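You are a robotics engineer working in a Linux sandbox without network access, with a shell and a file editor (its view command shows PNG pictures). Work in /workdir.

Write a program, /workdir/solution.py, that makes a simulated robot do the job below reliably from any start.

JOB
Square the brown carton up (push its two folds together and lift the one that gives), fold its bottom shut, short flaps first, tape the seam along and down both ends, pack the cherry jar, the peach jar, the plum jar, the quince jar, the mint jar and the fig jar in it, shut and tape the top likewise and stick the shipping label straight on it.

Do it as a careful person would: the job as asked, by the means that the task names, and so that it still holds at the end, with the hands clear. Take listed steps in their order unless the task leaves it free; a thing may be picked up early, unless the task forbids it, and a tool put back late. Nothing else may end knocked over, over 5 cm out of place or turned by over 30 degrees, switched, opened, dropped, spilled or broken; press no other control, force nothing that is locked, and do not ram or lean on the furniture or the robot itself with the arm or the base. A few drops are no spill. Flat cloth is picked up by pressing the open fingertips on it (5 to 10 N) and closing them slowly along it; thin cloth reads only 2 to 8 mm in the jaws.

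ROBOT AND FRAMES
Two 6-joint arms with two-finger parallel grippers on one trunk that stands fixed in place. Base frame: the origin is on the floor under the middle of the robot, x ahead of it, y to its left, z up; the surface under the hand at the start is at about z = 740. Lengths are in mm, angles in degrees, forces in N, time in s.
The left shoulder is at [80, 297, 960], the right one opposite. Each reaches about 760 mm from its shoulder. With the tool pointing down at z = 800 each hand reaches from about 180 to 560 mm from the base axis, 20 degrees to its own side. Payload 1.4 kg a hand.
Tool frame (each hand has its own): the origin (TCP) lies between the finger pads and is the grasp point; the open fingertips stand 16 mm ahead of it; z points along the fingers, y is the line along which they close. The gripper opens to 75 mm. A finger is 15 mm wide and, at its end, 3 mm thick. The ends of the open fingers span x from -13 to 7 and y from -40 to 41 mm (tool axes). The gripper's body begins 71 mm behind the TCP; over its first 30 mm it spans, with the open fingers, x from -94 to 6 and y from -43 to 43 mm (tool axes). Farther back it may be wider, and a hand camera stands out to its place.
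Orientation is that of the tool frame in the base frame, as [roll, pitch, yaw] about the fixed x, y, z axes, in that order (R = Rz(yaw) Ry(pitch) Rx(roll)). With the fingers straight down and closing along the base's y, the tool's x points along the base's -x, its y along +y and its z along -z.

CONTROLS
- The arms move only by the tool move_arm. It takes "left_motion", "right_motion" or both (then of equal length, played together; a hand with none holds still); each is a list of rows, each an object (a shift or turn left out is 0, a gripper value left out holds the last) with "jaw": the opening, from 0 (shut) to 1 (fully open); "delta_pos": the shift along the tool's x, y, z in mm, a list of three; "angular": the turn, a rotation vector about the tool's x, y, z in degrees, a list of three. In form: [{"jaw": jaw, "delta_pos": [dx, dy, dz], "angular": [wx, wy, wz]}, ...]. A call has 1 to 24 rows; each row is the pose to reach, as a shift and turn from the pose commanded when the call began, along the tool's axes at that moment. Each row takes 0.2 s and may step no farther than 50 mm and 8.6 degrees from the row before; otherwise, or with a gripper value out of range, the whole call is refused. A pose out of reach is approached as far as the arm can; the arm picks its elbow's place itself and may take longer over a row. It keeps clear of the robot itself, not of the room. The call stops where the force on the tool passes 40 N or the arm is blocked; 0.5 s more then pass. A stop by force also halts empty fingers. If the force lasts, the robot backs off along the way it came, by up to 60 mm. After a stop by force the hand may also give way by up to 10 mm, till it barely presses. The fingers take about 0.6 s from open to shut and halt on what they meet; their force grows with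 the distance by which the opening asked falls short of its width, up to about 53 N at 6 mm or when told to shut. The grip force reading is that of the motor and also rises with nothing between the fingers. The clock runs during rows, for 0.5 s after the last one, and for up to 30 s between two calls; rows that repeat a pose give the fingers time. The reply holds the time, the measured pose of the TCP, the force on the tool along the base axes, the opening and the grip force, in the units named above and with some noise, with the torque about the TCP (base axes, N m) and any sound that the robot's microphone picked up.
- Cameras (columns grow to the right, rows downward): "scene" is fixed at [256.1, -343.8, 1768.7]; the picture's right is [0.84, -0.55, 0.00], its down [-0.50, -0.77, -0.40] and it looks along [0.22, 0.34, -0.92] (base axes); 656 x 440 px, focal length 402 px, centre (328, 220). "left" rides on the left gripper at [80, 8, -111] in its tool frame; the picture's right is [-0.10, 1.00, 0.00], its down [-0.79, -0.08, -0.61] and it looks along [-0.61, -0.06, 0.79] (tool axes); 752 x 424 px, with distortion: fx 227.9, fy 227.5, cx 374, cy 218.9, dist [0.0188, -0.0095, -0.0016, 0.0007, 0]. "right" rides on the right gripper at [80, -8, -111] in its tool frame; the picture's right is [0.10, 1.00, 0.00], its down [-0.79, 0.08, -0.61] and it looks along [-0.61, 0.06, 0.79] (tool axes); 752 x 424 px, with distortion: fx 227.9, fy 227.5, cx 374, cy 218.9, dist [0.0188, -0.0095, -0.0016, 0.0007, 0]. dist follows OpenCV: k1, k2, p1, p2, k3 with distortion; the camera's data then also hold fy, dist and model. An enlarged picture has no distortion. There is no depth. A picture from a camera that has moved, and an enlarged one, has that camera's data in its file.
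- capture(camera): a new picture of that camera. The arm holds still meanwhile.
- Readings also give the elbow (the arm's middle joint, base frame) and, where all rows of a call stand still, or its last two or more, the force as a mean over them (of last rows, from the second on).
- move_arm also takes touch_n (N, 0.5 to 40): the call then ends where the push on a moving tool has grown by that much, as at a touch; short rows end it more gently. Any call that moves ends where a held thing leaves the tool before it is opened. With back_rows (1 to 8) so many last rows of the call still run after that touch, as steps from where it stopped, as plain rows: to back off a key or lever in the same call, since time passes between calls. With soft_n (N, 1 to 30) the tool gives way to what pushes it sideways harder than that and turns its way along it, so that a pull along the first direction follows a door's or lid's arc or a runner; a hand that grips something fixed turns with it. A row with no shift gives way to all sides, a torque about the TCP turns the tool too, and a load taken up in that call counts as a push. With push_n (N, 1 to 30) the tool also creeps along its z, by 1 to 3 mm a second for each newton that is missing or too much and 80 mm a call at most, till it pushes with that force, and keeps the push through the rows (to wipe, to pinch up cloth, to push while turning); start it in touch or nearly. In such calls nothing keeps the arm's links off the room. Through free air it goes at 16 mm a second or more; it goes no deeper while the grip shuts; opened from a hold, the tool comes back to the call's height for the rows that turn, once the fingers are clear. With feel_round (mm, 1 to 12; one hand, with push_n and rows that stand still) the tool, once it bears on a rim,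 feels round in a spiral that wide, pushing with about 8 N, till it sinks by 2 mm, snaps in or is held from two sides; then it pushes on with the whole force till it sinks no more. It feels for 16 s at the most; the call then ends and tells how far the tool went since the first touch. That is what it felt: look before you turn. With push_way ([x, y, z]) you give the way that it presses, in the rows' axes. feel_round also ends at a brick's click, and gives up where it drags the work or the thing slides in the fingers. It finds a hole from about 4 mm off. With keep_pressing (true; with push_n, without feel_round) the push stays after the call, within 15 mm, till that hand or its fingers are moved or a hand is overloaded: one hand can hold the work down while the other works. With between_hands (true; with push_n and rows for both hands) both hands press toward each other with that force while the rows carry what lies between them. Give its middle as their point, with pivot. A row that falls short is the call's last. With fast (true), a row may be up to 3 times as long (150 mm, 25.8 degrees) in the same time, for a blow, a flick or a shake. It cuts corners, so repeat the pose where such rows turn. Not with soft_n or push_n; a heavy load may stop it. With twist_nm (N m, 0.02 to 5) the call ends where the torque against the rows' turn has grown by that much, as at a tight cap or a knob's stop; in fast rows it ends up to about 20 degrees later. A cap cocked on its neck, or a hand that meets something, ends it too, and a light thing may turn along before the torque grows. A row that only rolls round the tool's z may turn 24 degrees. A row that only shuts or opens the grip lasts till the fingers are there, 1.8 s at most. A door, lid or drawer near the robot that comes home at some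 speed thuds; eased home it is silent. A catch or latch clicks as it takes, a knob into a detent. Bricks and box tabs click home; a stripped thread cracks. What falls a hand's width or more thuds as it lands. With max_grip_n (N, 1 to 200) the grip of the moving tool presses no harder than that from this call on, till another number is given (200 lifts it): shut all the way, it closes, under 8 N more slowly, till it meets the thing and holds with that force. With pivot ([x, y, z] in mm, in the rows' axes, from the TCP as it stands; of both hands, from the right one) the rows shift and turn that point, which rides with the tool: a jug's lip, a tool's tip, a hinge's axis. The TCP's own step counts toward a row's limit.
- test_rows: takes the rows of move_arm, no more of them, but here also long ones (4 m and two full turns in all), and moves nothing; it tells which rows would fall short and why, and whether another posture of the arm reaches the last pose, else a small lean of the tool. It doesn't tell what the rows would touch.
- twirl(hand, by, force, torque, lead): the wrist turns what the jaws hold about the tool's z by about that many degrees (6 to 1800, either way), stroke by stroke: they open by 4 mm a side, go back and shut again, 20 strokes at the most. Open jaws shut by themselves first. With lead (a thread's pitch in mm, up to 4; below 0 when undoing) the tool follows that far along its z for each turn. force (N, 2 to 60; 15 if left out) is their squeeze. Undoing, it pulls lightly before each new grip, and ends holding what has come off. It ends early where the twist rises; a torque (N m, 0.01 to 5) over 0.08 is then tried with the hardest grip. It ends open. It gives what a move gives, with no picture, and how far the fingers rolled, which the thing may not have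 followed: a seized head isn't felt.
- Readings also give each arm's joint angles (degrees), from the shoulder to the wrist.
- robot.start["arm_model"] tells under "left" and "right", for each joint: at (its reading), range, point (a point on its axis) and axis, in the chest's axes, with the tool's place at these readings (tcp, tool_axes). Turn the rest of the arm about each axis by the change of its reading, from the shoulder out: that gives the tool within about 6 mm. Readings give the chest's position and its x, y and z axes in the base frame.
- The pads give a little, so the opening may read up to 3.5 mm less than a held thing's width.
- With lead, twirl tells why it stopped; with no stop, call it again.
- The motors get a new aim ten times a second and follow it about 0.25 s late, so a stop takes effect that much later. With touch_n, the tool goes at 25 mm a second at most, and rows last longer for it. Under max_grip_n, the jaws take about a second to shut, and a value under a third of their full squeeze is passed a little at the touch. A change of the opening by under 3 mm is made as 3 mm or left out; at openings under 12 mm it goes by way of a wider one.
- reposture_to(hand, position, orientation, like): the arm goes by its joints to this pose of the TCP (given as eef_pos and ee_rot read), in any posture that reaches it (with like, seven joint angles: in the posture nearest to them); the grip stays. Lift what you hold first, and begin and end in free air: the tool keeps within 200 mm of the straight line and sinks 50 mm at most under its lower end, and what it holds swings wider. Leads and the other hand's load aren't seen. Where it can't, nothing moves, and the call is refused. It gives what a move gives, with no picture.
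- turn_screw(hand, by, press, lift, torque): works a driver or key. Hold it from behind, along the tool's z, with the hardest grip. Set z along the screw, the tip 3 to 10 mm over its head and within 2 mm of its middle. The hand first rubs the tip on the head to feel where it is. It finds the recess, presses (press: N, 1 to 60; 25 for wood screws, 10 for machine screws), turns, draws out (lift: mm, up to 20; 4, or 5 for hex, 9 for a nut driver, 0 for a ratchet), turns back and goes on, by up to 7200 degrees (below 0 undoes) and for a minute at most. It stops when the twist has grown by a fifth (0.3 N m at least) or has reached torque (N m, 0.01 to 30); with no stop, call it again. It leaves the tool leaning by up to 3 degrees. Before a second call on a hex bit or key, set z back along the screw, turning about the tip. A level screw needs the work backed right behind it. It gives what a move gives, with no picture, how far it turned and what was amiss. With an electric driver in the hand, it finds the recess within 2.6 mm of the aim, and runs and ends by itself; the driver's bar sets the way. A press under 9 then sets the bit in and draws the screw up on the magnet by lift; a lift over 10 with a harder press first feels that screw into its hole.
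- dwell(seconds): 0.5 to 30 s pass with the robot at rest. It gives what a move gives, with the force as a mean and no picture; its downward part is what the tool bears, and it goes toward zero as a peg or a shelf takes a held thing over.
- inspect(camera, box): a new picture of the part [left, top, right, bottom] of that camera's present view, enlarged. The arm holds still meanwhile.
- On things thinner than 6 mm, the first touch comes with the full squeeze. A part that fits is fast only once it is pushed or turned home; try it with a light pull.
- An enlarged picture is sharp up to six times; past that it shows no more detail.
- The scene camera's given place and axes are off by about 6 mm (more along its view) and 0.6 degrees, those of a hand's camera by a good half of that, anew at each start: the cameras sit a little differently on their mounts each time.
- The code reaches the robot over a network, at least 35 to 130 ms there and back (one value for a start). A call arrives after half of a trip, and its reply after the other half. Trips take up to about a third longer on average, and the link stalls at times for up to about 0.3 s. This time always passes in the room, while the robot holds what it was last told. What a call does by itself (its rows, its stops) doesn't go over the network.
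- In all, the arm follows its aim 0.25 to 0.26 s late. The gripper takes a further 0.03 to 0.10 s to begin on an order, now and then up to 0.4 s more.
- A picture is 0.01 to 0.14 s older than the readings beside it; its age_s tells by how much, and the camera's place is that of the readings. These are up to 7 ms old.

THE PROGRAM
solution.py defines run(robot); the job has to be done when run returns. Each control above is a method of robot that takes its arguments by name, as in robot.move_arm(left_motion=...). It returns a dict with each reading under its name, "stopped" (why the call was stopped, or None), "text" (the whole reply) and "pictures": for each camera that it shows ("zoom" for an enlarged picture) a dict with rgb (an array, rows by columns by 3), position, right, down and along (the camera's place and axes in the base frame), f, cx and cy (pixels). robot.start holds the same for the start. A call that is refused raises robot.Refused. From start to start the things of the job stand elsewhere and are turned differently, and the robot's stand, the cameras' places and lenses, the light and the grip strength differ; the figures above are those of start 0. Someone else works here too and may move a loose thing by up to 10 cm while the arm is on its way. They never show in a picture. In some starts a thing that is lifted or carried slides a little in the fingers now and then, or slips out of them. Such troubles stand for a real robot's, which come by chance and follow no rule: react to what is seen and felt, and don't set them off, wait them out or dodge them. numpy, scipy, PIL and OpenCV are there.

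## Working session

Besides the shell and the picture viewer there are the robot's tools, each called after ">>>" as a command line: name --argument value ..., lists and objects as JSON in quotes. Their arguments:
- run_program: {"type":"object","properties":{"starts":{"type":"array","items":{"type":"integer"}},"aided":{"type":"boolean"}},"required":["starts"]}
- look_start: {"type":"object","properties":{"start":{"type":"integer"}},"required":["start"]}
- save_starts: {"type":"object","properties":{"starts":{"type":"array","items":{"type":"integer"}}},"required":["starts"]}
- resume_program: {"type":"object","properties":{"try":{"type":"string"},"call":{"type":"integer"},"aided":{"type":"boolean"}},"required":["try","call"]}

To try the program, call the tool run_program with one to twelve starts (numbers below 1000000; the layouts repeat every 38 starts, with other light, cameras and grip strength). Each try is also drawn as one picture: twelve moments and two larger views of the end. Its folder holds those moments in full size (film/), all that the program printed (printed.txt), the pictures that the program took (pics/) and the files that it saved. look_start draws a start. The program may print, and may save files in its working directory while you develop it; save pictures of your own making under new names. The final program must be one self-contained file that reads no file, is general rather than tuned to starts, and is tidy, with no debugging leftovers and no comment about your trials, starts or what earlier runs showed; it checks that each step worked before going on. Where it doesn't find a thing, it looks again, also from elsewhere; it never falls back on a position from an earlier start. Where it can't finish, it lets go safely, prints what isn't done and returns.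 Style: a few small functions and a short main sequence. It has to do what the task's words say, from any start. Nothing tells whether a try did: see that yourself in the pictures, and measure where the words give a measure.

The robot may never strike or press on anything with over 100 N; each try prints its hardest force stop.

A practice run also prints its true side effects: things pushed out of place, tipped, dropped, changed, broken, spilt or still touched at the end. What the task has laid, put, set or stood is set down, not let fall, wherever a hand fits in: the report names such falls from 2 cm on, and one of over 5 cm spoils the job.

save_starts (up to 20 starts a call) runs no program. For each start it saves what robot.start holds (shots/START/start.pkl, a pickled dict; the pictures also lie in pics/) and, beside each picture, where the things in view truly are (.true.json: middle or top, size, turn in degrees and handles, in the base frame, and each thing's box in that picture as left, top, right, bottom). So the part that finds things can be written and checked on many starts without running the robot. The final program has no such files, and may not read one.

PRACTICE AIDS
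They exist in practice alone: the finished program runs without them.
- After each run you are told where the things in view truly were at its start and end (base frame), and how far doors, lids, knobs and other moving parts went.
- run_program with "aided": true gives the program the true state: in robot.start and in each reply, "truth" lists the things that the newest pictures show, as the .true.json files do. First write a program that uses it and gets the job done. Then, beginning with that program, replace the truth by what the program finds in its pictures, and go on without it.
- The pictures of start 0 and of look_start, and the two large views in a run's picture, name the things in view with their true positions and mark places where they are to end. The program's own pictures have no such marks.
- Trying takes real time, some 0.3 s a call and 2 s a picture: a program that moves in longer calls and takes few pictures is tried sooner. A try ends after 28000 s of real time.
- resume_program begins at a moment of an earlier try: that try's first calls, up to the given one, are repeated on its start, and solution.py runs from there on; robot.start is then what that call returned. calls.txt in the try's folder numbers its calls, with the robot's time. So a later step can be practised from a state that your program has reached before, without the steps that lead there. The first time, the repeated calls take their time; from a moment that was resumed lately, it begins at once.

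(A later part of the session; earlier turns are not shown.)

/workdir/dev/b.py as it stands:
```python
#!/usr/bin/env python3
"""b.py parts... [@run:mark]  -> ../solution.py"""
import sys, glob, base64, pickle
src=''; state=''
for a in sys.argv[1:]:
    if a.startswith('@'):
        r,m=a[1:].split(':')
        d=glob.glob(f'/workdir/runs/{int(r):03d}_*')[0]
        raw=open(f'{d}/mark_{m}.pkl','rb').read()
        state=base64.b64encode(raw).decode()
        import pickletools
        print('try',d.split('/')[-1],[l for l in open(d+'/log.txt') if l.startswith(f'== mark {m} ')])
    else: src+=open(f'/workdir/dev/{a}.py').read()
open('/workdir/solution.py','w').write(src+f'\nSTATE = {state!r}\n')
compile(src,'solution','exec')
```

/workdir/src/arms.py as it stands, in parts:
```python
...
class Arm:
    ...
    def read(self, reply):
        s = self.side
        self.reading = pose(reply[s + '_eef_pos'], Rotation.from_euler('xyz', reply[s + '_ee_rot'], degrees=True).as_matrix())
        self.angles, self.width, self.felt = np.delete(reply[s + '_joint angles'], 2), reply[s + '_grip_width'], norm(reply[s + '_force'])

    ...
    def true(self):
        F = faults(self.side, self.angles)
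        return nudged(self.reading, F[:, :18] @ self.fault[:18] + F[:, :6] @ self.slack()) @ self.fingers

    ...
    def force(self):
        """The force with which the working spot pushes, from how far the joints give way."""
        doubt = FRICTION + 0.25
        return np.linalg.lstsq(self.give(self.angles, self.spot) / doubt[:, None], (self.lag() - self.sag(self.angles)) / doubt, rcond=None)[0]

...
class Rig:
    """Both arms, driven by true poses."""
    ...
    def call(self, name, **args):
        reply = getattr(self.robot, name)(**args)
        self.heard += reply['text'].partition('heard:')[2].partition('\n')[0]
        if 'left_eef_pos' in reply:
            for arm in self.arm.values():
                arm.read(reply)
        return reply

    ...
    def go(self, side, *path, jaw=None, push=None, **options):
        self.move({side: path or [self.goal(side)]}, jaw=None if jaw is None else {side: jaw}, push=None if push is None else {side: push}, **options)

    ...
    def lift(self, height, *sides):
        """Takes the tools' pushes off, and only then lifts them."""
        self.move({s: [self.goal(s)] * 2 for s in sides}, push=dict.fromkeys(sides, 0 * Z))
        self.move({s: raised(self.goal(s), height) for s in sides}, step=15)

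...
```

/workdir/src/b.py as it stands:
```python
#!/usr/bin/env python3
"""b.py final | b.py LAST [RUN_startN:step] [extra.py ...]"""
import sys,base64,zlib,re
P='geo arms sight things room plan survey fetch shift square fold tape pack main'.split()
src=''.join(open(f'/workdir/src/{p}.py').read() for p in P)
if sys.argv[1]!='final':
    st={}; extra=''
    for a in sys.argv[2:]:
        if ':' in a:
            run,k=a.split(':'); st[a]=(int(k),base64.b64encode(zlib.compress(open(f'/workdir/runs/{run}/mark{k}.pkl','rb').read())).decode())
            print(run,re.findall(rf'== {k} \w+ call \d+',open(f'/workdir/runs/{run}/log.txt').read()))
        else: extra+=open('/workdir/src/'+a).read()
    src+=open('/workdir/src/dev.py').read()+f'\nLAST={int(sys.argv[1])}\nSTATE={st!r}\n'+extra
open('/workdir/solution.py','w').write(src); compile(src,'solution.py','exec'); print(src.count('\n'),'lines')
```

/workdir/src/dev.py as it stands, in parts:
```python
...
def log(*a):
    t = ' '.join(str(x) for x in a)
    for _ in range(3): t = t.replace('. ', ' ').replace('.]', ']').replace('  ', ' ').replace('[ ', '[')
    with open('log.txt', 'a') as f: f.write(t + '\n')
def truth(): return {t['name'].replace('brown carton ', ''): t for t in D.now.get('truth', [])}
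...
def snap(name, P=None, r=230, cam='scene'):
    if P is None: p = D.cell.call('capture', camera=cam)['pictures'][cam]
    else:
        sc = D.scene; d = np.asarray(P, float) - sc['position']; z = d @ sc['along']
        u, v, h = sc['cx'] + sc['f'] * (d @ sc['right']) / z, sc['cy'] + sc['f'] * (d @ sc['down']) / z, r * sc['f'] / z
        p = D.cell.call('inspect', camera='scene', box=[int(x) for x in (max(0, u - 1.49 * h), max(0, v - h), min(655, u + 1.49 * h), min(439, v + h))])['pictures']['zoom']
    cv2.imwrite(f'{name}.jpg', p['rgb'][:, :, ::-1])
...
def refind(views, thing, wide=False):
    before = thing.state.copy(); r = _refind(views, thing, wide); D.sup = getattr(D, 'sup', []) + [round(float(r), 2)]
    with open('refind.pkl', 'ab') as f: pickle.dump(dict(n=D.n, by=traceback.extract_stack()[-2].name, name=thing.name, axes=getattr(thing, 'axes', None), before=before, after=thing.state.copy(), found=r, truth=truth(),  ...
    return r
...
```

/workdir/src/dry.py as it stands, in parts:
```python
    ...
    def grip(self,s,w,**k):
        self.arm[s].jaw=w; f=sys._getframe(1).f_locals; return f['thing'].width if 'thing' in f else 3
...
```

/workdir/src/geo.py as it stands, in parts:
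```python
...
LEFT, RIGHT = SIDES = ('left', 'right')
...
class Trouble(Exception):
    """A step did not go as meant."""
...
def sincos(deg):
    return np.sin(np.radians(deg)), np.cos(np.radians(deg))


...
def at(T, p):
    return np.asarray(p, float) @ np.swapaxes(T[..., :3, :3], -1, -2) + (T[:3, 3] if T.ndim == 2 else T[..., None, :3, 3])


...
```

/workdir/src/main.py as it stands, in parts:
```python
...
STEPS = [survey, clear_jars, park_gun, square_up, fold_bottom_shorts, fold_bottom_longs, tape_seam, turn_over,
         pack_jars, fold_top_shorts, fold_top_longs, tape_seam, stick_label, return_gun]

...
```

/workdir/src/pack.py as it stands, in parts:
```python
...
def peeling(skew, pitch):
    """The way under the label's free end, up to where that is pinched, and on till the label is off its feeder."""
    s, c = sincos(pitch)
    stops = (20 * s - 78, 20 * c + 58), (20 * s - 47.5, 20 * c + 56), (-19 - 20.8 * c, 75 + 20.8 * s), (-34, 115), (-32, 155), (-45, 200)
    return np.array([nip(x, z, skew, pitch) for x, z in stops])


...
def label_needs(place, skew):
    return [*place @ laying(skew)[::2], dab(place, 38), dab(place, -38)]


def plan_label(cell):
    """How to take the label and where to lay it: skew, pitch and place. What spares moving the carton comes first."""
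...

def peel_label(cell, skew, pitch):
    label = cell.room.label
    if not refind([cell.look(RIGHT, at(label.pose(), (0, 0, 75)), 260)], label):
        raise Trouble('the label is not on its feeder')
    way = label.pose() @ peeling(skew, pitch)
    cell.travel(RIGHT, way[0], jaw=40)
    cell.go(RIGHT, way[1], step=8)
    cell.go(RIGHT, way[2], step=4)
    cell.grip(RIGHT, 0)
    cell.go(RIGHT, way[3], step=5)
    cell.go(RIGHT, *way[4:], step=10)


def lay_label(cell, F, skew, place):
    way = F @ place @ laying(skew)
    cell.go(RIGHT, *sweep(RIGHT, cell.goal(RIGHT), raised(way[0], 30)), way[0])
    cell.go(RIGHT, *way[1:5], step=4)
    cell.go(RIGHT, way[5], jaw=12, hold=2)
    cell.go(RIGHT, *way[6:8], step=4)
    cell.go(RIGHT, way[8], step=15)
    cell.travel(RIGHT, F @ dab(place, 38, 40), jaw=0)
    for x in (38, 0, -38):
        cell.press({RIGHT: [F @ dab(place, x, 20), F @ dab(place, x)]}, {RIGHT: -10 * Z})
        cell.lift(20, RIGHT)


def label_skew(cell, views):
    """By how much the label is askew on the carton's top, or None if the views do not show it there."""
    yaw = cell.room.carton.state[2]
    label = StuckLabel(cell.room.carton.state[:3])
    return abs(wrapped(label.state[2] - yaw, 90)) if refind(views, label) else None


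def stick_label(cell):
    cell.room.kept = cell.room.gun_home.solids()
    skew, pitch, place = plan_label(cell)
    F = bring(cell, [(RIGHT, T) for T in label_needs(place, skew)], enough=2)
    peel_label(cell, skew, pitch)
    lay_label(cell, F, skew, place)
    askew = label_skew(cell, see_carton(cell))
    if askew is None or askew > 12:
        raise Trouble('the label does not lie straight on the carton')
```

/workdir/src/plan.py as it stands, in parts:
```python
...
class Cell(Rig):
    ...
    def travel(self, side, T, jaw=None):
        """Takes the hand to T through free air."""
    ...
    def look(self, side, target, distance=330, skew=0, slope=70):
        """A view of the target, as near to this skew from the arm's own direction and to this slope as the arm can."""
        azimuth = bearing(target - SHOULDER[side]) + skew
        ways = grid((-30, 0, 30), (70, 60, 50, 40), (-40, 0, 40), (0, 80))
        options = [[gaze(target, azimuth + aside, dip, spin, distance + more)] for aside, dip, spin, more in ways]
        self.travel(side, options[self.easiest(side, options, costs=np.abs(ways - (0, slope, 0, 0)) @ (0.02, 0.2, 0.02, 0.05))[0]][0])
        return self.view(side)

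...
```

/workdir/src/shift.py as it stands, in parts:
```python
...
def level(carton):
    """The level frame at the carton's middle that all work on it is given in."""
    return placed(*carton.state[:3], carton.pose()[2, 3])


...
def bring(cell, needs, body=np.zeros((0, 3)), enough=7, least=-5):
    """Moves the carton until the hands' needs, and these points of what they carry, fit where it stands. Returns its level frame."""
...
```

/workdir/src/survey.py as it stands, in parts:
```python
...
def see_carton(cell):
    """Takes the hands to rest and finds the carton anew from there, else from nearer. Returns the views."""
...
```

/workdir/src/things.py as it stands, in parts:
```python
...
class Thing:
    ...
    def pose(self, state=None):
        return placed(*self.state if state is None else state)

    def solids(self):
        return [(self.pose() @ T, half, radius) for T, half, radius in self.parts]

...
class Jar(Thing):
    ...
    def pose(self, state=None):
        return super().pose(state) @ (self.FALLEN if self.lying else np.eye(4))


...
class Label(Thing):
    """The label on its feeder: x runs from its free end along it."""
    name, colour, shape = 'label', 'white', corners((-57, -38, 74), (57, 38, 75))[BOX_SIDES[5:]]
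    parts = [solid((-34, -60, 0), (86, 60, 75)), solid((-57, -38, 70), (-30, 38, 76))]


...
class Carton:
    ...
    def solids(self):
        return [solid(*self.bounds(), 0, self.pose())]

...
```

```bash
cd /workdir/src; ./e <<'E'
fn('pack.py','peel_label','''def peel_label(cell):
    """Brings the carton within reach and takes the label, unless an earlier pinch has already taken it off its feeder."""
    room, label = cell.room, cell.room.label
    room.kept = room.gun_home.solids()
    if label.laying and not on_feeder(cell):
        return
    skew, pitch, place = plan_label(cell)
    bring(cell, [(RIGHT, T) for T in label_needs(place, skew)], enough=2)
    if not on_feeder(cell):
        raise Trouble('the label is not on its feeder')
    way = label.pose() @ peeling(skew, pitch)
    cell.travel(RIGHT, way[0], jaw=40)
    cell.go(RIGHT, *way[1:3], step=4)
    label.laying = skew, place
    cell.grip(RIGHT, 0)
    cell.go(RIGHT, way[3], step=5)
    cell.go(RIGHT, *way[4:], step=10)
''')
sub('pack.py','def peel_label(cell):','''def on_feeder(cell):
    label = cell.room.label
    return refind([cell.look(RIGHT, at(label.pose(), (0, 0, 75)), 260)], label)


def peel_label(cell):''')
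sub('pack.py','''def lay_label(cell, F, skew, place):
    way = F @ place @ laying(skew)
''','''def lay_label(cell):
    F, (skew, place) = level(cell.room.carton), cell.room.label.laying
    way = F @ place @ laying(skew)
''')
sub('pack.py','''    cell.go(RIGHT, way[8], step=15)
    cell.travel''','''    cell.go(RIGHT, way[8], step=15)


def smooth_label(cell):
    F, (_, place) = level(cell.room.carton), cell.room.label.laying
    cell.travel''')
sub('pack.py','''        cell.lift(20, RIGHT)
''','''        cell.lift(20, RIGHT)
    askew = label_skew(cell, see_carton(cell))
    if askew is None or askew > 12:
        raise Trouble('the label does not lie straight on the carton')
''')
s=open('pack.py').read(); s=s[:s.index('\n\ndef stick_label')]; open('pack.py','w').write(s)
sub('things.py','''    """The label on its feeder: x runs from its free end along it."""
    name, colour, shape = 'label', 'white',''','''    """The label on its feeder: x runs from its free end along it. Once it is pinched, laying holds the fingers' skew and its place on the carton."""
    laying = None
    name, colour, shape = 'label', 'white',''')
sub('main.py','tape_seam, stick_label, return_gun','tape_seam, peel_label, lay_label, smooth_label, return_gun')
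E
tail -62 pack.py; grep -n "def bring" -A32 shift.py; grep -n "def level" -A4 *.py; cat dev.py
```

```text
def plan_label(cell):
    """How to take the label and where to lay it: skew, pitch and place. What spares moving the carton comes first."""
    label, carton, plans = cell.room.label, cell.room.carton, []
    for skew in SKEWS:
        steep, taking = cell.easiest(RIGHT, [label.pose() @ peeling(skew, pitch) for pitch in (30, 45)], [label], 40, vec(0, 2), 8)
        k, giving = cell.easiest(RIGHT, level(carton) @ np.array([label_needs(place, skew) for place in LABEL_PLACES]), [carton], 0, np.arange(4) / 2, 8)
        plans.append((merit(min(taking, max(giving, giving / 50 - 3)), 8) - steep - abs(abs(skew) - 30) / 30, skew, 30 + 15 * steep, LABEL_PLACES[k]))
    return max(plans, key=lambda plan: plan[0])[1:]


def on_feeder(cell):
    label = cell.room.label
    return refind([cell.look(RIGHT, at(label.pose(), (0, 0, 75)), 260)], label)


def peel_label(cell):
    """Brings the carton within reach and takes the label, unless an earlier pinch has already taken it off its feeder."""
    room, label = cell.room, cell.room.label
    room.kept = room.gun_home.solids()
    if label.laying and not on_feeder(cell):
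        return
    skew, pitch, place = plan_label(cell)
    bring(cell, [(RIGHT, T) for T in label_needs(place, skew)], enough=2)
    if not on_feeder(cell):
        raise Trouble('the label is not on its feeder')
    way = label.pose() @ peeling(skew, pitch)
    cell.travel(RIGHT, way[0], jaw=40)
    cell.go(RIGHT, *way[1:3], step=4)
    label.laying = skew, place
    cell.grip(RIGHT, 0)
    cell.go(RIGHT, way[3], step=5)
    cell.go(RIGHT, *way[4:], step=10)


def lay_label(cell):
    F, (skew, place) = level(cell.room.carton), cell.room.label.laying
    way = F @ place @ laying(skew)
    cell.go(RIGHT, *sweep(RIGHT, cell.goal(RIGHT), raised(way[0], 30)), way[0])
    cell.go(RIGHT, *way[1:5], step=4)
    cell.go(RIGHT, way[5], jaw=12, hold=2)
    cell.go(RIGHT, *way[6:8], step=4)
    cell.go(RIGHT, way[8], step=15)


def smooth_label(cell):
    F, (_, place) = level(cell.room.carton), cell.room.label.laying
    cell.travel(RIGHT, F @ dab(place, 38, 40), jaw=0)
    for x in (38, 0, -38):
        cell.press({RIGHT: [F @ dab(place, x, 20), F @ dab(place, x)]}, {RIGHT: -10 * Z})
        cell.lift(20, RIGHT)
    askew = label_skew(cell, see_carton(cell))
    if askew is None or askew > 12:
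        raise Trouble('the label does not lie straight on the carton')


def label_skew(cell, views):
    """By how much the label is askew on the carton's top, or None if the views do not show it there."""
    yaw = cell.room.carton.state[2]
    label = StuckLabel(cell.room.carton.state[:3])
    return abs(wrapped(label.state[2] - yaw, 90)) if refind(views, label) else None
140:def bring(cell, needs, body=np.zeros((0, 3)), enough=7, least=-5):
141-    """Moves the carton until the hands' needs, and these points of what they carry, fit where it stands. Returns its level frame."""
142-    carton, miss = cell.room.carton, 0
143-    for tries_left in range(5, -1, -1):
144-        ease = carton_place(cell, needs, np.vstack([body, 0 * Z]), level(carton)[2, 3], footing(carton), carton.state[None, :3])[1]
145-        if ease > enough or not tries_left:
146-            break
147-        mover, hold, place, better = plan_stage(cell, needs, np.vstack([body, shell(carton)]), tries_left > 3)
148-        if better < ease + 2 or better < 2 < ease:
149-            break
150-        aim = place + miss
151-        mover(cell, hold, path_to(carton, aim))
152-        carton.state[:3] = aim
153-        see_carton(cell)
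154-        miss = 0.7 * np.clip(aim - carton.state[:3], (-20, -20, -6), (20, 20, 6))
155-    if ease < least:
156-        raise Trouble('there is no room to work on the carton')
157-    return level(carton)
158-
159-
160-def resting(F, points):
161-    """The pose F, raised or lowered until the lowest of these points in it is on the table."""
162-    return raised(F, TABLE - at(F, points)[:, 2].min())
163-
164-
165-def tumble(carton, axle):
166-    """The poses, in the carton's level frame, through which it swings a quarter turn about this rising axle, hangs, and is set down."""
167-    points = corners(*carton.bounds()) @ carton.axes.T
168-    poses = [raised(resting(held(axle, rot(Y, angle), axle), points), -level(carton)[2, 3]) for angle in range(0, 91, 5)]
169-    heights = np.array([at(P, axle)[2] for P in poses])
170-    swing = [raised(P, lift) for P, lift in zip(poses, np.maximum.accumulate(heights) - heights + np.linspace(8, 14, len(poses)))]
171-    return swing + swing[-1:] * 8 + [raised(poses[-1], 20), raised(poses[-1], 8), raised(poses[-1], -3)]
172-
shift.py:11:def level(carton):
shift.py-12-    """The level frame at the carton's middle that all work on it is given in."""
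shift.py-13-    return placed(*carton.state[:3], carton.pose()[2, 3])
shift.py-14-
shift.py-15-

# ======== dev wrapper
import pickle, base64, sys, traceback, types, zlib, io, time as _time
np.set_printoptions(precision=1, suppress=True, linewidth=220)
RIPS = 0; TRIES = 4; D = types.SimpleNamespace(n=0, now={}, scene=None, shots=0, cell=None)
def log(*a):
    t = ' '.join(str(x) for x in a)
    for _ in range(3): t = t.replace('. ', ' ').replace('.]', ']').replace('  ', ' ').replace('[ ', '[')
    with open('log.txt', 'a') as f: f.write(t + '\n')
def truth(): return {t['name'].replace('brown carton ', ''): t for t in D.now.get('truth', [])}
_call = Rig.call
def _c(self, name, **a):
    D.n += 1
    r = _call(self, name, **a)
    D.now.update({k: v for k, v in r.items() if k != 'pictures'})
    if 'heard' in r.get('text', ''):
        h = r['text'][r['text'].index('heard'):].split('\n')[0]
        if RIPS or 'rip' not in h or 'snap' in h: log(f'   [{D.n}] {h[:90]}')
    if r.get('stopped') or 'out of reach' in r.get('text', ''): log(f'   [{D.n}] STOP', (r['stopped'] or '')[:85], [l[:200] for l in r['text'].split('\n') if 'reach' in l]); open('stops.txt', 'a').write(f'[{D.n}] ' + r['text'] + '\n' + str({s: (A.lag().round(1), A.angles) for s, A in self.arm.items()}) + '\n')
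    return r
Rig.call = _c
def show(tag='', sides=SIDES):
    out = f'   [{D.n}] {tag}'
    for s in sides:
        A = D.cell.arm[s]; T = A.true(); d = gap(A.goal, T); d[:3] = -A.behind()
        out += f' | {s[0]} {at(T, A.spot).round()} off {d[:3].round()} P{A.force().round()} w{A.width}'
    log(out)
def snap(name, P=None, r=230, cam='scene'):
    if P is None: p = D.cell.call('capture', camera=cam)['pictures'][cam]
    else:
        sc = D.scene; d = np.asarray(P, float) - sc['position']; z = d @ sc['along']
        u, v, h = sc['cx'] + sc['f'] * (d @ sc['right']) / z, sc['cy'] + sc['f'] * (d @ sc['down']) / z, r * sc['f'] / z
        p = D.cell.call('inspect', camera='scene', box=[int(x) for x in (max(0, u - 1.49 * h), max(0, v - h), min(655, u + 1.49 * h), min(439, v + h))])['pictures']['zoom']
    cv2.imwrite(f'{name}.jpg', p['rgb'][:, :, ::-1])
NOM = {'left wall': (111.5,0,0), 'right wall': (-111.5,0,0), 'front wall': (0,-76.5,0), 'back wall': (0,76.5,0)}
for _w in list(NOM):
    for _e, _s in (('top', 1), ('bottom', -1)): NOM[_w.split()[0] + f' {_e} flap'] = NOM[_w][:2] + (_s * (42 if _w[0] in 'lr' else 46),)
def box(name):
    c = D.cell.room.carton; snap(name, vec(*c.state[:2], 830)); t = truth(); out = ''
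    if 'brown carton' in t: t['front wall'] = t['brown carton']
    ks = [k for k in NOM if k in t]
    if len(ks) > 3 and c.state[3] < 172:
        a = np.array([NOM[k] for k in ks], float); b = np.array([t[k]['pivot' if 'flap' in k else 'centre'] for k in ks])
        Rm = Rotation.align_vectors(b - b.mean(0), a - a.mean(0))[0].as_matrix(); p = b.mean(0) - Rm @ a.mean(0)
        out = f'true {p.round()} az {wrapped(bearing(Rm[:, 1]) - 90 + 45, 180) - 45:.0f} up {Rm[2, 2]:.2f}'
    log(f'   [{D.n}] {name}', 'est', c.state[:8].round(), 'sup', getattr(D, 'sup', [])[-3:], out, ' '.join(sorted(''.join(w[0] for w in k.split()) + ':%.0f' % v['now'] for k, v in t.items() if 'now' in v)))
_view = Cell.view
def _v(self, side):
    v = _view(self, side); D.views = (getattr(D, 'views', []) + [v])[-4:]; return v
Cell.view = _v
def dump_views(name):
    for k, v in enumerate(getattr(D, 'views', [])):
        im = np.clip(v.rgb[:, :, ::-1] * np.where(v.clear, 1, .6)[..., None], 0, 255).astype(np.uint8)
        for t in D.cell.room.things():
            o = Outline(v, t, t.state, 7)
            if o.shown.any():
                u, z = v.project(o.points)
                for j in np.flatnonzero(o.shown & (z > 20)): cv2.circle(im, tuple(np.clip(u[j], -9, 2000).round().astype(int).tolist()), 1, (0, 255, 0) if o.rim[j] else (255, 255, 0), -1)
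        cv2.imwrite(f'{name}{k}.jpg', im)
class _P(pickle.Pickler):
    def persistent_id(self, o):
        return o.__name__ if isinstance(o, type) and o.__name__ in globals() and globals()[o.__name__] is o and o.__module__ == Cell.__module__ else None
class _U(pickle.Unpickler):
    def persistent_load(self, n): return globals()[n]
def mark(k):
    f = io.BytesIO(); _P(f).dump(({a: b for a, b in D.cell.__dict__.items() if a != 'robot'}, D.scene, D.n)); open(f'mark{k}.pkl', 'wb').write(f.getvalue())
_best = Cell.best_place
def _b(self, spots, *a, **k):
    r = _best(self, spots, *a, **k); D.plans = getattr(D, 'plans', []) + [(len(spots) == 1, r)]; return r
Cell.best_place = _b
def _wrap(name, before=None, after=None):
    f = globals()[name]
    def g(*a, **k):
        if before: before(*a, **k)
        r = f(*a, **k)
        if after: after(r, *a, **k)
        return r
    g.__name__ = name; globals()[name] = g
_wrap('plan_shift', after=lambda r, *a, **k: r[0] and log('   shift', r[0].__name__, ''.join(s[0] for s in r[1]), D.cell.room.carton.state[:3].round(), 'to', r[2].round(), 'ease %.0f' % r[3]))
_wrap('bring', after=lambda r, *a, **k: log('   at', D.cell.room.carton.state[:3].round(), 'ease %.0f' % [p for p in D.plans if p[0]][-1][1][1]))
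_wrap('put', before=lambda cell, side, place: log('   put', cell.arm[side].thing.name, side[0], cell.arm[side].thing.state.round(), '->', np.round(place), 'w', cell.arm[side].width))
_wrap('likelier', after=lambda r, views, carton, flaps, bend: log('   likelier', flaps, bend, round(r)))
_wrap('check_gun', after=lambda r, cell: _gun(cell))
def _gun(cell):
    a = cell.arm[RIGHT]; t = truth().get('red tape gun'); d = t and 'handles' in t and (a.true() @ inv(a.grip))[:3, :3].T @ (vec(*t['centre']) - t['handles'][0])
    log('   gun in hand', cell.fit[0].round(1), round(cell.fit[1], 2), 'rest pitch', t and 'handles' in t and np.round(-np.degrees(np.arctan2(d[2], d[0])), 1), t and 'handles' in t and at(inv(a.true() @ inv(a.grip)), t['handles'][0]).round())
def _keep(v):
    return dict({k: getattr(v, k) for k in ('tool', 'faults', 'mount', 'lens')}, side=v.arm.side, fault=v.arm.fault, clear=zlib.compress(np.packbits(v.clear)), at=v.at)
_vi = View.__init__
def _vinit(self, arm, other, picture): _vi(self, arm, other, picture); self.at = picture['position']
View.__init__ = _vinit
_refind = refind
def refind(views, thing, wide=False):
    before = thing.state.copy(); r = _refind(views, thing, wide); D.sup = getattr(D, 'sup', []) + [round(float(r), 2)]
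    with open('refind.pkl', 'ab') as f: pickle.dump(dict(n=D.n, by=traceback.extract_stack()[-2].name, name=thing.name, axes=getattr(thing, 'axes', None), before=before, after=thing.state.copy(), found=r, truth=truth(), views=[_keep(v) for v in views]), f)
    return r
def _trouble(cell):
    e = sys.exc_info(); D.k = getattr(D, 'k', 0) + 1
    log('TROUBLE', D.k, str(e[1])[:50], ' < '.join(f'{f.name}:{f.lineno}' for f in traceback.extract_tb(e[2])[:0:-1] if f.name not in ('g', '_m', 'move', 'go', 'grip', 'press'))); show(); box(f'tr{D.k}'); dump_views(f'v{D.k}_')
    any(w in str(e[1]) for w in ('jar', 'gun', 'held', 'label')) and log('   truth', {k.split()[0 if 'jar' in k else -1]: np.round(v['centre']).tolist() for k, v in truth().items() if ('jar' in k or 'gun' in k or 'label' in k) and 'centre' in v})
def print(*a): _trouble(D.cell) if sys.exc_info()[0] else log(*a)
def run(robot):
    cell = D.cell = Cell(robot); first = 0
    if STATE and robot.start['time_s'] > 1:
        sts = [(k, *_U(io.BytesIO(zlib.decompress(base64.b64decode(b)))).load()) for k, b in STATE.values()]
        first, st, D.scene, D.n = min(sts, key=lambda e: sum(norm(gap(e[1]['arm'][s].reading, cell.arm[s].reading)) for s in SIDES)); cell.__dict__.update(st); cell.room.kept = cell.room.kept or []; [(a.__dict__.setdefault('missed', None), a.__dict__.setdefault('barred', [])) for a in cell.arm.values()]; cell.room.carton.__dict__.setdefault('else_forms', [])
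    else: D.scene = {k: v for k, v in robot.start['pictures']['scene'].items() if k != 'rgb'}
    for k, step in list(enumerate(STEPS))[first:LAST + 1]:
        mark(k); t0 = _time.process_time(); log(f'== {k} {step.__name__} call {D.n} t {D.now.get("time_s", 0):.0f}')
        try:
            step = globals()[step.__name__]
            assert attempt(cell, step, TRIES)
        except (Exception, SystemExit) as e:
            log('FAILED', repr(e), ' < '.join(f'{f.name}:{f.lineno}' for f in traceback.extract_tb(sys.exc_info()[2])[:0:-1])); show(); box('fail'); mark(99); return
        if k > 2: box(f's{k}')
        if k == 0: r = cell.room; log('   c', r.carton.state[:3].round(), 'b', r.board and r.board.state.round(), 'g', r.gun.state.round(), 'l', r.label.state.round(), 'edge', round(400 - r.inland(vec(400, 0, 0))), [j.state[:2].round().tolist() for j in r.jars])
    mark(LAST + 1); log(f'== {LAST + 1} end call {D.n} t {D.now.get("time_s", 0):.0f} mem {__import__("resource").getrusage(0).ru_maxrss} cpu {_time.process_time():.0f}')
```

```bash
cd /workdir/src; ./e <<'E'
sub('pack.py','''    """Brings the carton within reach and takes the label, unless an earlier pinch has already taken it off its feeder."""
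    room, label = cell.room, cell.room.label
    room.kept = room.gun_home.solids()
    if label.laying and not on_feeder(cell):
        return
    skew''','''    """Brings the carton within reach, and takes the label."""
    label = cell.room.label
    skew''')
sub('pack.py','''def lay_label(cell):
    F, (skew, place) = level(cell.room.carton), cell.room.label.laying
''','''def lay_label(cell, F, skew, place):
''')
sub('pack.py','''    cell.go(RIGHT, way[8], step=15)


def smooth_label(cell):
    F, (_, place) = level(cell.room.carton), cell.room.label.laying
''','''    cell.go(RIGHT, way[8], step=15)
''')
sub('pack.py','''    askew = label_skew(cell, see_carton(cell))
    if askew is None or askew > 12:
        raise Trouble('the label does not lie straight on the carton')
''','')
open('pack.py','a').write('''


def stick_label(cell):
    """After a trouble, a label that was pinched and has left its feeder is not fetched again."""
    room = cell.room
    room.kept = room.gun_home.solids()
    if not room.label.laying or on_feeder(cell):
        peel_label(cell)
    lay_label(cell, level(room.carton), *room.label.laying)
    askew = label_skew(cell, see_carton(cell))
    if askew is None or askew > 12:
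        raise Trouble('the label does not lie straight on the carton')
''')
s=open('pack.py').read().replace('None\n\n\n\ndef','None\n\n\ndef'); open('pack.py','w').write(s)
sub('main.py','tape_seam, peel_label, lay_label, smooth_label, return_gun','tape_seam, stick_label, return_gun')
E
tail -48 pack.py; ./b.py 13 112_start50:12 w.py
```

```text
def peel_label(cell):
    """Brings the carton within reach, and takes the label."""
    label = cell.room.label
    skew, pitch, place = plan_label(cell)
    bring(cell, [(RIGHT, T) for T in label_needs(place, skew)], enough=2)
    if not on_feeder(cell):
        raise Trouble('the label is not on its feeder')
    way = label.pose() @ peeling(skew, pitch)
    cell.travel(RIGHT, way[0], jaw=40)
    cell.go(RIGHT, *way[1:3], step=4)
    label.laying = skew, place
    cell.grip(RIGHT, 0)
    cell.go(RIGHT, way[3], step=5)
    cell.go(RIGHT, *way[4:], step=10)


def lay_label(cell, F, skew, place):
    way = F @ place @ laying(skew)
    cell.go(RIGHT, *sweep(RIGHT, cell.goal(RIGHT), raised(way[0], 30)), way[0])
    cell.go(RIGHT, *way[1:5], step=4)
    cell.go(RIGHT, way[5], jaw=12, hold=2)
    cell.go(RIGHT, *way[6:8], step=4)
    cell.go(RIGHT, way[8], step=15)
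    cell.travel(RIGHT, F @ dab(place, 38, 40), jaw=0)
    for x in (38, 0, -38):
        cell.press({RIGHT: [F @ dab(place, x, 20), F @ dab(place, x)]}, {RIGHT: -10 * Z})
        cell.lift(20, RIGHT)


def label_skew(cell, views):
    """By how much the label is askew on the carton's top, or None if the views do not show it there."""
    yaw = cell.room.carton.state[2]
    label = StuckLabel(cell.room.carton.state[:3])
    return abs(wrapped(label.state[2] - yaw, 90)) if refind(views, label) else None


def stick_label(cell):
    """After a trouble, a label that was pinched and has left its feeder is not fetched again."""
    room = cell.room
    room.kept = room.gun_home.solids()
    if not room.label.laying or on_feeder(cell):
        peel_label(cell)
    lay_label(cell, level(room.carton), *room.label.laying)
    askew = label_skew(cell, see_carton(cell))
    if askew is None or askew > 12:
        raise Trouble('the label does not lie straight on the carton')
112_start50 ['== 12 stick_label call 717']
2342 lines
```

>>> resume_program --try "112_start50" --call 717 --aided true

```text
start 50: the program ran to its end; ended at 1641 s after 59 calls; force stops 1, the hardest at 70 N; side effects: none; picture: runs/114_start50/film.png
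truly, at the start (base frame, mm): cherry jar middle [492.0, 340.0, 770.0], turned 35.0 degrees; brown carton inside top [359.0, 161.0, 818.0], turned -117.0 degrees; peach jar middle [247.0, 313.0, 770.0], turned 61.0 degrees; plum jar middle [250.0, 207.0, 770.0], turned -72.0 degrees; quince jar middle [406.0, 483.0, 770.0], turned 177.0 degrees; mint jar middle [540.0, 485.0, 770.0], turned -125.0 degrees; fig jar middle [352.0, 370.0, 770.0], turned 63.0 degrees; shipping label middle [389.0, -437.0, 815.0], turned -109.0 degrees; brown carton back bottom flap middle [252.0, 47.0, 751.0], turned to 0.0 degrees (shut 90.0, open 0.0); brown carton back wall middle [327.0, 9.0, 751.0], turned to 178.0 degrees (shut 90.0, open 0.0); brown carton back top flap middle [401.0, -29.0, 751.0], turned to 0.0 degrees (shut 90.0, open 0.0); brown carton front bottom flap middle [320.0, 181.0, 742.0], turned to 0.0 degrees (shut 90.0, open 0.0); brown carton left bottom flap middle [339.0, 210.0, 748.0], turned to 0.0 degrees (shut 90.0, open 0.0); brown carton left wall middle [410.0, 174.0, 748.0], turned to 2.0 degrees (shut 90.0, open 0.0); brown carton front top flap middle [469.0, 105.0, 742.0], turned to 0.0 degrees (shut 90.0, open 0.0); brown carton left top flap middle [482.0, 138.0, 748.0], turned to 0.0 degrees (shut 90.0, open 0.0)
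truly, at the end (base frame, mm): brown carton middle [523.0, 63.0, 787.0], turned -34.0 degrees; shipping label middle [465.0, -34.0, 835.0], turned -125.0 degrees; brown carton left top flap middle [422.0, 39.0, 829.0], turned to 89.9 degrees (shut 90.0, open 0.0); red tape gun middle [422.0, -248.0, 769.0], turned -3.0 degrees; brown carton left wall middle [389.0, 59.0, 787.0], turned to 87.4 degrees (shut 90.0, open 0.0); brown carton back top flap middle [464.0, -37.0, 833.0], turned to 90.1 degrees (shut 90.0, open 0.0); brown carton back wall middle [443.0, -69.0, 787.0], turned to 92.6 degrees (shut 90.0, open 0.0); brown carton front top flap middle [501.0, 31.0, 833.0], turned to 90.2 degrees (shut 90.0, open 0.0); label feeder middle [413.0, -445.0, 777.0], turned -109.0 degrees; brown carton right top flap middle [543.0, -45.0, 829.0], turned to 89.9 degrees (shut 90.0, open 0.0); brown carton right wall middle [576.0, -65.0, 787.0], turned to 87.4 degrees (shut 90.0, open 0.0)
truly, parts that move: brown carton back bottom flap turns from 90 (shut) to 0 (open) degrees: 0 at the start, 0 to 90 on the way, 90 at the end; brown carton back wall turns from 90 (shut) to 0 (open) degrees: 178 at the start, 92.6 to 178 on the way, 92.6 at the end; brown carton back top flap turns from 90 (shut) to 0 (open) degrees: 0 at the start, 0 to 90.1 on the way, 90.1 at the end; brown carton front bottom flap turns from 90 (shut) to 0 (open) degrees: 0 at the start, 0 to 0 on the way, 0 at the end; brown carton left bottom flap turns from 90 (shut) to 0 (open) degrees: 0 at the start, 0 to 0 on the way, 0 at the end; brown carton left wall turns from 90 (shut) to 0 (open) degrees: 2 at the start, 2 to 87.4 on the way, 87.4 at the end; brown carton front top flap turns from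 90 (shut) to 0 (open) degrees: 0 at the start, 0 to 90.3 on the way, 90.2 at the end; brown carton left top flap turns from 90 (shut) to 0 (open) degrees: 0 at the start, 0 to 90 on the way, 89.9 at the end
```

```bash
cd /workdir/src; cat /workdir/runs/114_start50/log.txt | cut -c1-260; cat /workdir/runs/114_start50/stops.txt | cut -c1-400; ls /workdir/runs/114_start50 /workdir/runs/114_start50/pics
```

```text
== 12 stick_label call 717 t 0
 at [475 -5 -34] ease 17
 [722] STOP stopped in row 2 (right hand): the force on the tool passed its limit at 70 N (the re []
TROUBLE 1 stopped in row 2 (right hand): the force on the to check:340 < peel_label:2080 < stick_label:2110
 [724] | l [277 232 1065] off [-0 -0 -0] P[0 0 -0] w0.0 | r [350 -430 840] off [-0 -0 -0] P[1 -0 -1] w0.3
 [725] tr1 est [475 -5 -34 93 90 90 90 90] sup [1.0] true [483 -3 787] az -33 up 1.00 bbf:90 btf:90 bw:93 ftf:90 ltf:90 lw:87 rtf:90 rw:87
 label skew 1.4 1.0 (array([6., -29., 46]), {'size': [76.0, 114.0, 0.0], 'yaw': -125.0, 'tilt': 0, 'foot_top_z': [835.0, 835.0]}) -34.0
 [759] s12 est [476 -7 -34 93 90 90 90 90] sup [0.0, 0.89, 1.0] true [483 -3 787] az -33 up 1.00 btf:90 bw:93 ftf:90 ltf:90 lw:87 rtf:90 rw:87
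== 13 return_gun call 759 t 1611
 put tape gun r [552 -531 37] -> [455 -240 -2] w 21.8
 [776] s13 est [476 -7 -34 93 90 90 90 90] sup [1.0, 0.79, 0.81] true [483 -3 787] az -33 up 1.00 btf:90 bw:93 ftf:90 ltf:90 lw:87 rtf:90 rw:87
== 14 end call 776 t 1641 mem 168844 cpu 8
[722] time_s: 1545.6
left_eef_pos: [273.9, 236.2, 1072.9]
left_ee_rot: [168.0, 33.3, 110.7]
left_force: [-1.1, -0.2, -0.5]
left_mean force: [0.23, -0.34, -0.37]
left_ft_torque: [0.01, 0.02, 0.01]
left_grip_width: 0.0
left_grip_force: 37.2
left_joint angles: [9.3, -27.1, 0.0, 106.8, 71.6, 68.8, -50.9]
left_elbow: [-38.9, 316.0, 1194.9]
right_eef_pos: [347.3, -432.1, 852.1]
right_ee_rot: [-130.2, 9.9, -96.5]
right_force: [2.0, -1.1, -0.3]
right_mean force: [-6.04, 1.0, 1.16]
right_ft_torque: [0.06, -0.18, 0.02]
right_grip_width: 0.3
right_grip_force: 51.9
right_joint angles: [-29.6, -6.8, 0.0, 165.1, -24.2, 66.3, -98.4]
right_elbow: [50.2, -294.0, 1222.0]
right joints allow a turn about the tool's z of: [230.0, -10.0]
chest position: [0.2, -0.0, 960.0]
chest axes: [[1.0, 0.0, 0.0001], [0.0, 1.0, 0.0], [-0.0001, 0.0, 1.0]]
stops so far: 1, the hardest at 70 N
stopped in row 2 (right hand): the force on the tool passed its limit at 70 N (the readings are from after the stop); the commanded pose is now the measured one
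{'left': (array([-0.1, -0.1, -0.2,  0.6,  0.4, -0.7]), array([  9.3, -27.1, 106.8,  71.6,  68.8, -50.9])), 'right': (array([-0.4,  0.3,  0.1,  1.9,  0.3,  0.7]), array([-29.6,  -6.8, 165.1, -24.2,  66.3, -98.4]))}
/workdir/runs/114_start50:
calls.txt
film
film.png
log.txt
mark12.pkl
mark13.pkl
mark14.pkl
pics
printed.txt
refind.pkl
s12.jpg
s13.jpg
solution.py
stops.txt
tr1.jpg
v1_0.jpg

/workdir/runs/114_start50/pics:
775_zoom.json
775_zoom.png
777_right.json
777_right.png
783_zoom.json
783_zoom.png
790_left.json
790_left.png
791_right.json
791_right.png
793_right.json
793_right.png
815_left.json
815_left.png
816_right.json
816_right.png
817_zoom.json
817_zoom.png
820_right.json
820_right.png
822_right.json
822_right.png
835_zoom.json
835_zoom.png
```

```bash
cd /workdir/src; ./e <<'E'
sub('pack.py','''    """The way under the label's free end, up to where that is pinched, and on till the label is off its feeder."""
    s, c = sincos(pitch)
    stops = (20 * s - 78, 20 * c + 58), (20 * s - 47.5, 20 * c + 56), (-19 - 20.8 * c, 75 + 20.8 * s),''','''    """The way under the label's free end, up to where that is pinched with the jaws aimed just over its bend, and on till the label is off its feeder."""
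    s, c = sincos(pitch)
    stops = (20 * s - 78, 20 * c + 58), (20 * s - 47.5, 20 * c + 56), (4 * s - 20.8 * c - 19, 4 * c + 20.8 * s + 75),''')
E
cat > y4.py <<'E'
_g = Rig.grip
def _gg(self, side, width, **k):
    if traceback.extract_stack()[-2].name == 'peel_label':
        L = self.room.label.pose(); a = self.arm[side]; t = truth().get('shipping label')
        log('tip', at(inv(L) @ a.true(), a.spot).round(1), 'label', self.room.label.state, t and t['centre']); snap('pre', at(L, (-30, 0, 80)), 70)
        cv2.imwrite('pre_r.jpg', self.call('capture', camera='right')['pictures']['right']['rgb'][:, :, ::-1])
        r = _g(self, side, width, **k); log('after', at(inv(L) @ a.true(), a.spot).round(1), a.force().round(), D.now['right_force']); return r
    return _g(self, side, width, **k)
Rig.grip = _gg
E
./b.py 12 112_start50:12 w.py y4.py
```

```text
112_start50 ['== 12 stick_label call 717']
2351 lines
```

>>> resume_program --try "112_start50" --call 717 --aided true

```text
start 50: the program ran to its end; ended at 1659 s after 77 calls; force stops 1, the hardest at 57 N; side effects: none; picture: runs/115_start50/film.png
truly, at the start (base frame, mm): cherry jar middle [492.0, 340.0, 770.0], turned 35.0 degrees; brown carton inside top [359.0, 161.0, 818.0], turned -117.0 degrees; peach jar middle [247.0, 313.0, 770.0], turned 61.0 degrees; plum jar middle [250.0, 207.0, 770.0], turned -72.0 degrees; quince jar middle [406.0, 483.0, 770.0], turned 177.0 degrees; mint jar middle [540.0, 485.0, 770.0], turned -125.0 degrees; fig jar middle [352.0, 370.0, 770.0], turned 63.0 degrees; shipping label middle [389.0, -437.0, 815.0], turned -109.0 degrees; brown carton back bottom flap middle [252.0, 47.0, 751.0], turned to 0.0 degrees (shut 90.0, open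 0.0); brown carton back wall middle [327.0, 9.0, 751.0], turned to 178.0 degrees (shut 90.0, open 0.0); brown carton back top flap middle [401.0, -29.0, 751.0], turned to 0.0 degrees (shut 90.0, open 0.0); brown carton front bottom flap middle [320.0, 181.0, 742.0], turned to 0.0 degrees (shut 90.0, open 0.0); brown carton left bottom flap middle [339.0, 210.0, 748.0], turned to 0.0 degrees (shut 90.0, open 0.0); brown carton left wall middle [410.0, 174.0, 748.0], turned to 2.0 degrees (shut 90.0, open 0.0); brown carton front top flap middle [469.0, 105.0, 742.0], turned to 0.0 degrees (shut 90.0, open 0.0); brown carton left top flap middle [482.0, 138.0, 748.0], turned to 0.0 degrees (shut 90.0, open 0.0)
truly, at the end (base frame, mm): brown carton middle [523.0, 63.0, 787.0], turned -34.0 degrees; shipping label middle [473.0, -48.0, 835.0], turned -129.0 degrees; brown carton left top flap middle [422.0, 40.0, 829.0], turned to 89.9 degrees (shut 90.0, open 0.0); label feeder middle [348.0, -414.0, 777.0], turned -108.0 degrees; brown carton left wall middle [390.0, 60.0, 787.0], turned to 87.4 degrees (shut 90.0, open 0.0); brown carton back top flap middle [464.0, -36.0, 833.0], turned to 90.1 degrees (shut 90.0, open 0.0); brown carton back wall middle [442.0, -68.0, 787.0], turned to 92.6 degrees (shut 90.0, open 0.0); brown carton front top flap middle [501.0, 31.0, 833.0], turned to 90.2 degrees (shut 90.0, open 0.0); brown carton right top flap middle [543.0, -45.0, 829.0], turned to 89.9 degrees (shut 90.0, open 0.0); brown carton right wall middle [575.0, -65.0, 787.0], turned to 87.4 degrees (shut 90.0, open 0.0)
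truly, parts that move: brown carton back bottom flap turns from 90 (shut) to 0 (open) degrees: 0 at the start, 0 to 90 on the way, 90 at the end; brown carton back wall turns from 90 (shut) to 0 (open) degrees: 178 at the start, 92.6 to 178 on the way, 92.6 at the end; brown carton back top flap turns from 90 (shut) to 0 (open) degrees: 0 at the start, 0 to 90.1 on the way, 90.1 at the end; brown carton front bottom flap turns from 90 (shut) to 0 (open) degrees: 0 at the start, 0 to 0 on the way, 0 at the end; brown carton left bottom flap turns from 90 (shut) to 0 (open) degrees: 0 at the start, 0 to 0 on the way, 0 at the end; brown carton left wall turns from 90 (shut) to 0 (open) degrees: 2 at the start, 2 to 87.4 on the way, 87.4 at the end; brown carton front top flap turns from 90 (shut) to 0 (open) degrees: 0 at the start, 0 to 90.3 on the way, 90.2 at the end; brown carton left top flap turns from 90 (shut) to 0 (open) degrees: 0 at the start, 0 to 90 on the way, 89.9 at the end
```

```bash
cat /workdir/runs/115_start50/log.txt | cut -c1-260; grep -l "peel_label" /workdir/runs/*/log.txt
```

```text
== 12 stick_label call 717 t 0
 at [475 -5 -34] ease 17
tip [-33.8 -3.1 95.8] label [378.6 -438.9 -18.3] [389.0, -437.0, 818.0]
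 [726] STOP stopped in row 2 (right hand): the force on the tool passed its limit at 57 N (the re []
TROUBLE 1 stopped in row 2 (right hand): the force on the to check:340 < _gg:2349 < peel_label:2080 < stick_label:2110
 [728] | l [277 233 1065] off [-0 -0 -0] P[0 0 -0] w0.0 | r [344 -431 835] off [-0 -0 -0] P[-1 0 1] w0.0
 [729] tr1 est [475 -5 -34 93 90 90 90 90] sup [1.0] true [483 -3 787] az -33 up 1.00 btf:90 bw:93 ftf:90 ltf:90 lw:87 rtf:90 rw:87
 at [475 -5 -34] ease 7
tip [-35.3 1.9 94.3] label [390.5 -447.4 -31.2] [398.0, -445.0, 819.0]
after [-46.7 0.8 83.6] [5 -4 -2] [2.8, 2.2, -1.8]
 [749] STOP stopped in row 5 (right hand): the held thing left the tool; the commanded pose is no []
TROUBLE 2 stopped in row 5 (right hand): the held thing left check:340 < peel_label:2081 < stick_label:2110
 [751] | l [282 230 1070] off [-0 -0 -0] P[0 -0 -1] w0.0 | r [360 -426 852] off [-0 -0 -0] P[-0 0 0] w0.0
 [752] tr2 est [475 -5 -34 94 90 90 90 90] sup [0.93, 1.0, 1.0] true [483 -3 787] az -33 up 1.00 bbf:90 btf:90 bw:93 ftf:90 ltf:90 lw:87 rtf:90 rw:87
 truth {'label': [407.0, -444.0, 815.0], 'feeder': [417.0, -447.0, 777.0], 'gun': [534.0, -558.0, 769.0]}
 at [474 -6 -34] ease 7
tip [-36.4 1.4 92.6] label [398.6 -445.2 -26.6] [407.0, -444.0, 817.0]
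after [-46.9 2 82.6] [5 -3 -1] [-0.8, 2.1, 0.6]
 label skew 4.7 1.0 (array([21., -35., 46]), {'size': [76.0, 114.0, 0.0], 'yaw': -129.0, 'tilt': 0, 'foot_top_z': [835.0, 835.0]}) -35.0
 [794] s12 est [476 -7 -35 94 90 90 90 90] sup [1.0, 0.87, 1.0] true [482 -2 787] az -33 up 1.00 btf:90 bw:93 ftf:90 ltf:90 lw:87 rtf:90 rw:87
== 13 end call 794 t 1658 mem 151520 cpu 9
/workdir/runs/096_start12/log.txt
/workdir/runs/112_start50/log.txt
/workdir/runs/114_start50/log.txt
/workdir/runs/115_start50/log.txt
```

```bash
cd /workdir/src; grep -B2 -A6 peel_label /workdir/runs/096_start12/log.txt | cut -c1-220 | head -30; ls /workdir/runs/115_start50/pics | grep png | head -30; cat /workdir/runs/115_start50/calls.txt | sed -n 715,760p | cut -c1-100
```

```text
 at [470 -7 -40] ease 15
 [673] STOP stopped in row 5 (right hand): the force on the tool passed its limit at 40 N (the re []
TROUBLE 2 stopped in row 5 (right hand): the force on the to check:325 < peel_label:1893 < stick_label:1904
 [675] | l [276 233 1067] off [-0 -0 -0] P[-0 0 1] w0.0 | r [329 -424 816] off [-0 -0 -0] P[-0 0 0] w29.9
 [676] tr2 est [470 -7 -40 90 90 90 90 90] sup [0.94, 0.92, 1.0] true [475 -5 787] az -39 up 1.00 btf:90 bw:90 ftf:90 ltf:90 lw:90
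 at [468 -5 -40] ease 14
 [689] STOP stopped in row 5 (right hand): the force on the tool passed its limit at 40 N (the re []
TROUBLE 3 stopped in row 5 (right hand): the force on the to check:325 < peel_label:1893 < stick_label:1904
 [691] | l [281 226 1070] off [-0 -0 -0] P[0 -0 -0] w0.0 | r [338 -426 816] off [-0 -0 -0] P[-2 1 2] w29.9
 [692] tr3 est [468 -5 -40 91 90 90 90 90] sup [1.0, 0.93, 1.0] true [475 -5 787] az -39 up 1.00 btf:90 bw:90 ftf:90 ltf:90 lw:90
 shift hug lr [468 -6 -40] to [415 -10 -45] ease 12
 shift hug lr [430 -13 -42] to [415 -10 -45] ease 12
 at [415 -9 -43] ease 11
 [759] s12 est [415 -9 -43 90 90 90 90 90] sup [0.84, 0.91, 1.0] true [418 -6 787] az -42 up 1.00 btf:90 bw:90 ftf:90 lbf:90 ltf:90 lw:90 rtf:90
775_zoom.png
777_right.png
782_zoom.png
783_right.png
787_zoom.png
794_left.png
795_right.png
797_right.png
799_right.png
804_zoom.png
805_right.png
810_zoom.png
817_left.png
818_right.png
820_right.png
822_right.png
825_zoom.png
826_right.png
851_left.png
852_right.png
853_zoom.png
715 1530.9 s capture
716 1531.0 s capture
717 1531.4 s inspect
718 1535.4 s move_arm
719 1535.5 s capture
720 1541.2 s move_arm
721 1542.0 s reposture_to
722 1542.8 s move_arm
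723 1546.3 s move_arm
724 1546.4 s inspect
725 1546.5 s capture
726 1547.6 s move_arm
727 1548.4 s reposture_to
728 1549.2 s reposture_to
729 1549.3 s inspect
730 1550.6 s move_arm
731 1552.0 s move_arm
732 1553.3 s move_arm
733 1554.9 s move_arm
734 1558.0 s move_arm
735 1559.2 s move_arm
736 1559.3 s capture
737 1559.4 s capture
738 1563.5 s move_arm
739 1563.6 s capture
740 1564.8 s move_arm
741 1564.9 s capture
742 1570.0 s move_arm
743 1570.8 s reposture_to
744 1571.7 s move_arm
745 1575.1 s move_arm
746 1575.2 s inspect
747 1575.3 s capture
748 1577.0 s move_arm
749 1578.8 s move_arm
750 1579.7 s reposture_to
751 1580.5 s reposture_to
752 1580.6 s inspect
753 1581.9 s move_arm
754 1583.4 s move_arm
755 1584.6 s move_arm
756 1586.2 s move_arm
757 1589.1 s move_arm
758 1590.3 s move_arm
759 1590.5 s capture
760 1590.6 s capture
```

```bash
cd /workdir/src; python3 - <<'E'
import cv2, numpy as np
b='/workdir/runs/115_start50/pics/'
ims=[cv2.resize(cv2.imread(b+n+'.png'),(600,338)) for n in ('777_right','782_zoom','783_right','799_right','804_zoom','805_right','822_right','825_zoom','826_right')]
cv2.imwrite('/workdir/pics/a.png',np.vstack([np.hstack(ims[i:i+3]) for i in (0,3,6)]))
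E
```

```text
(no output)
```

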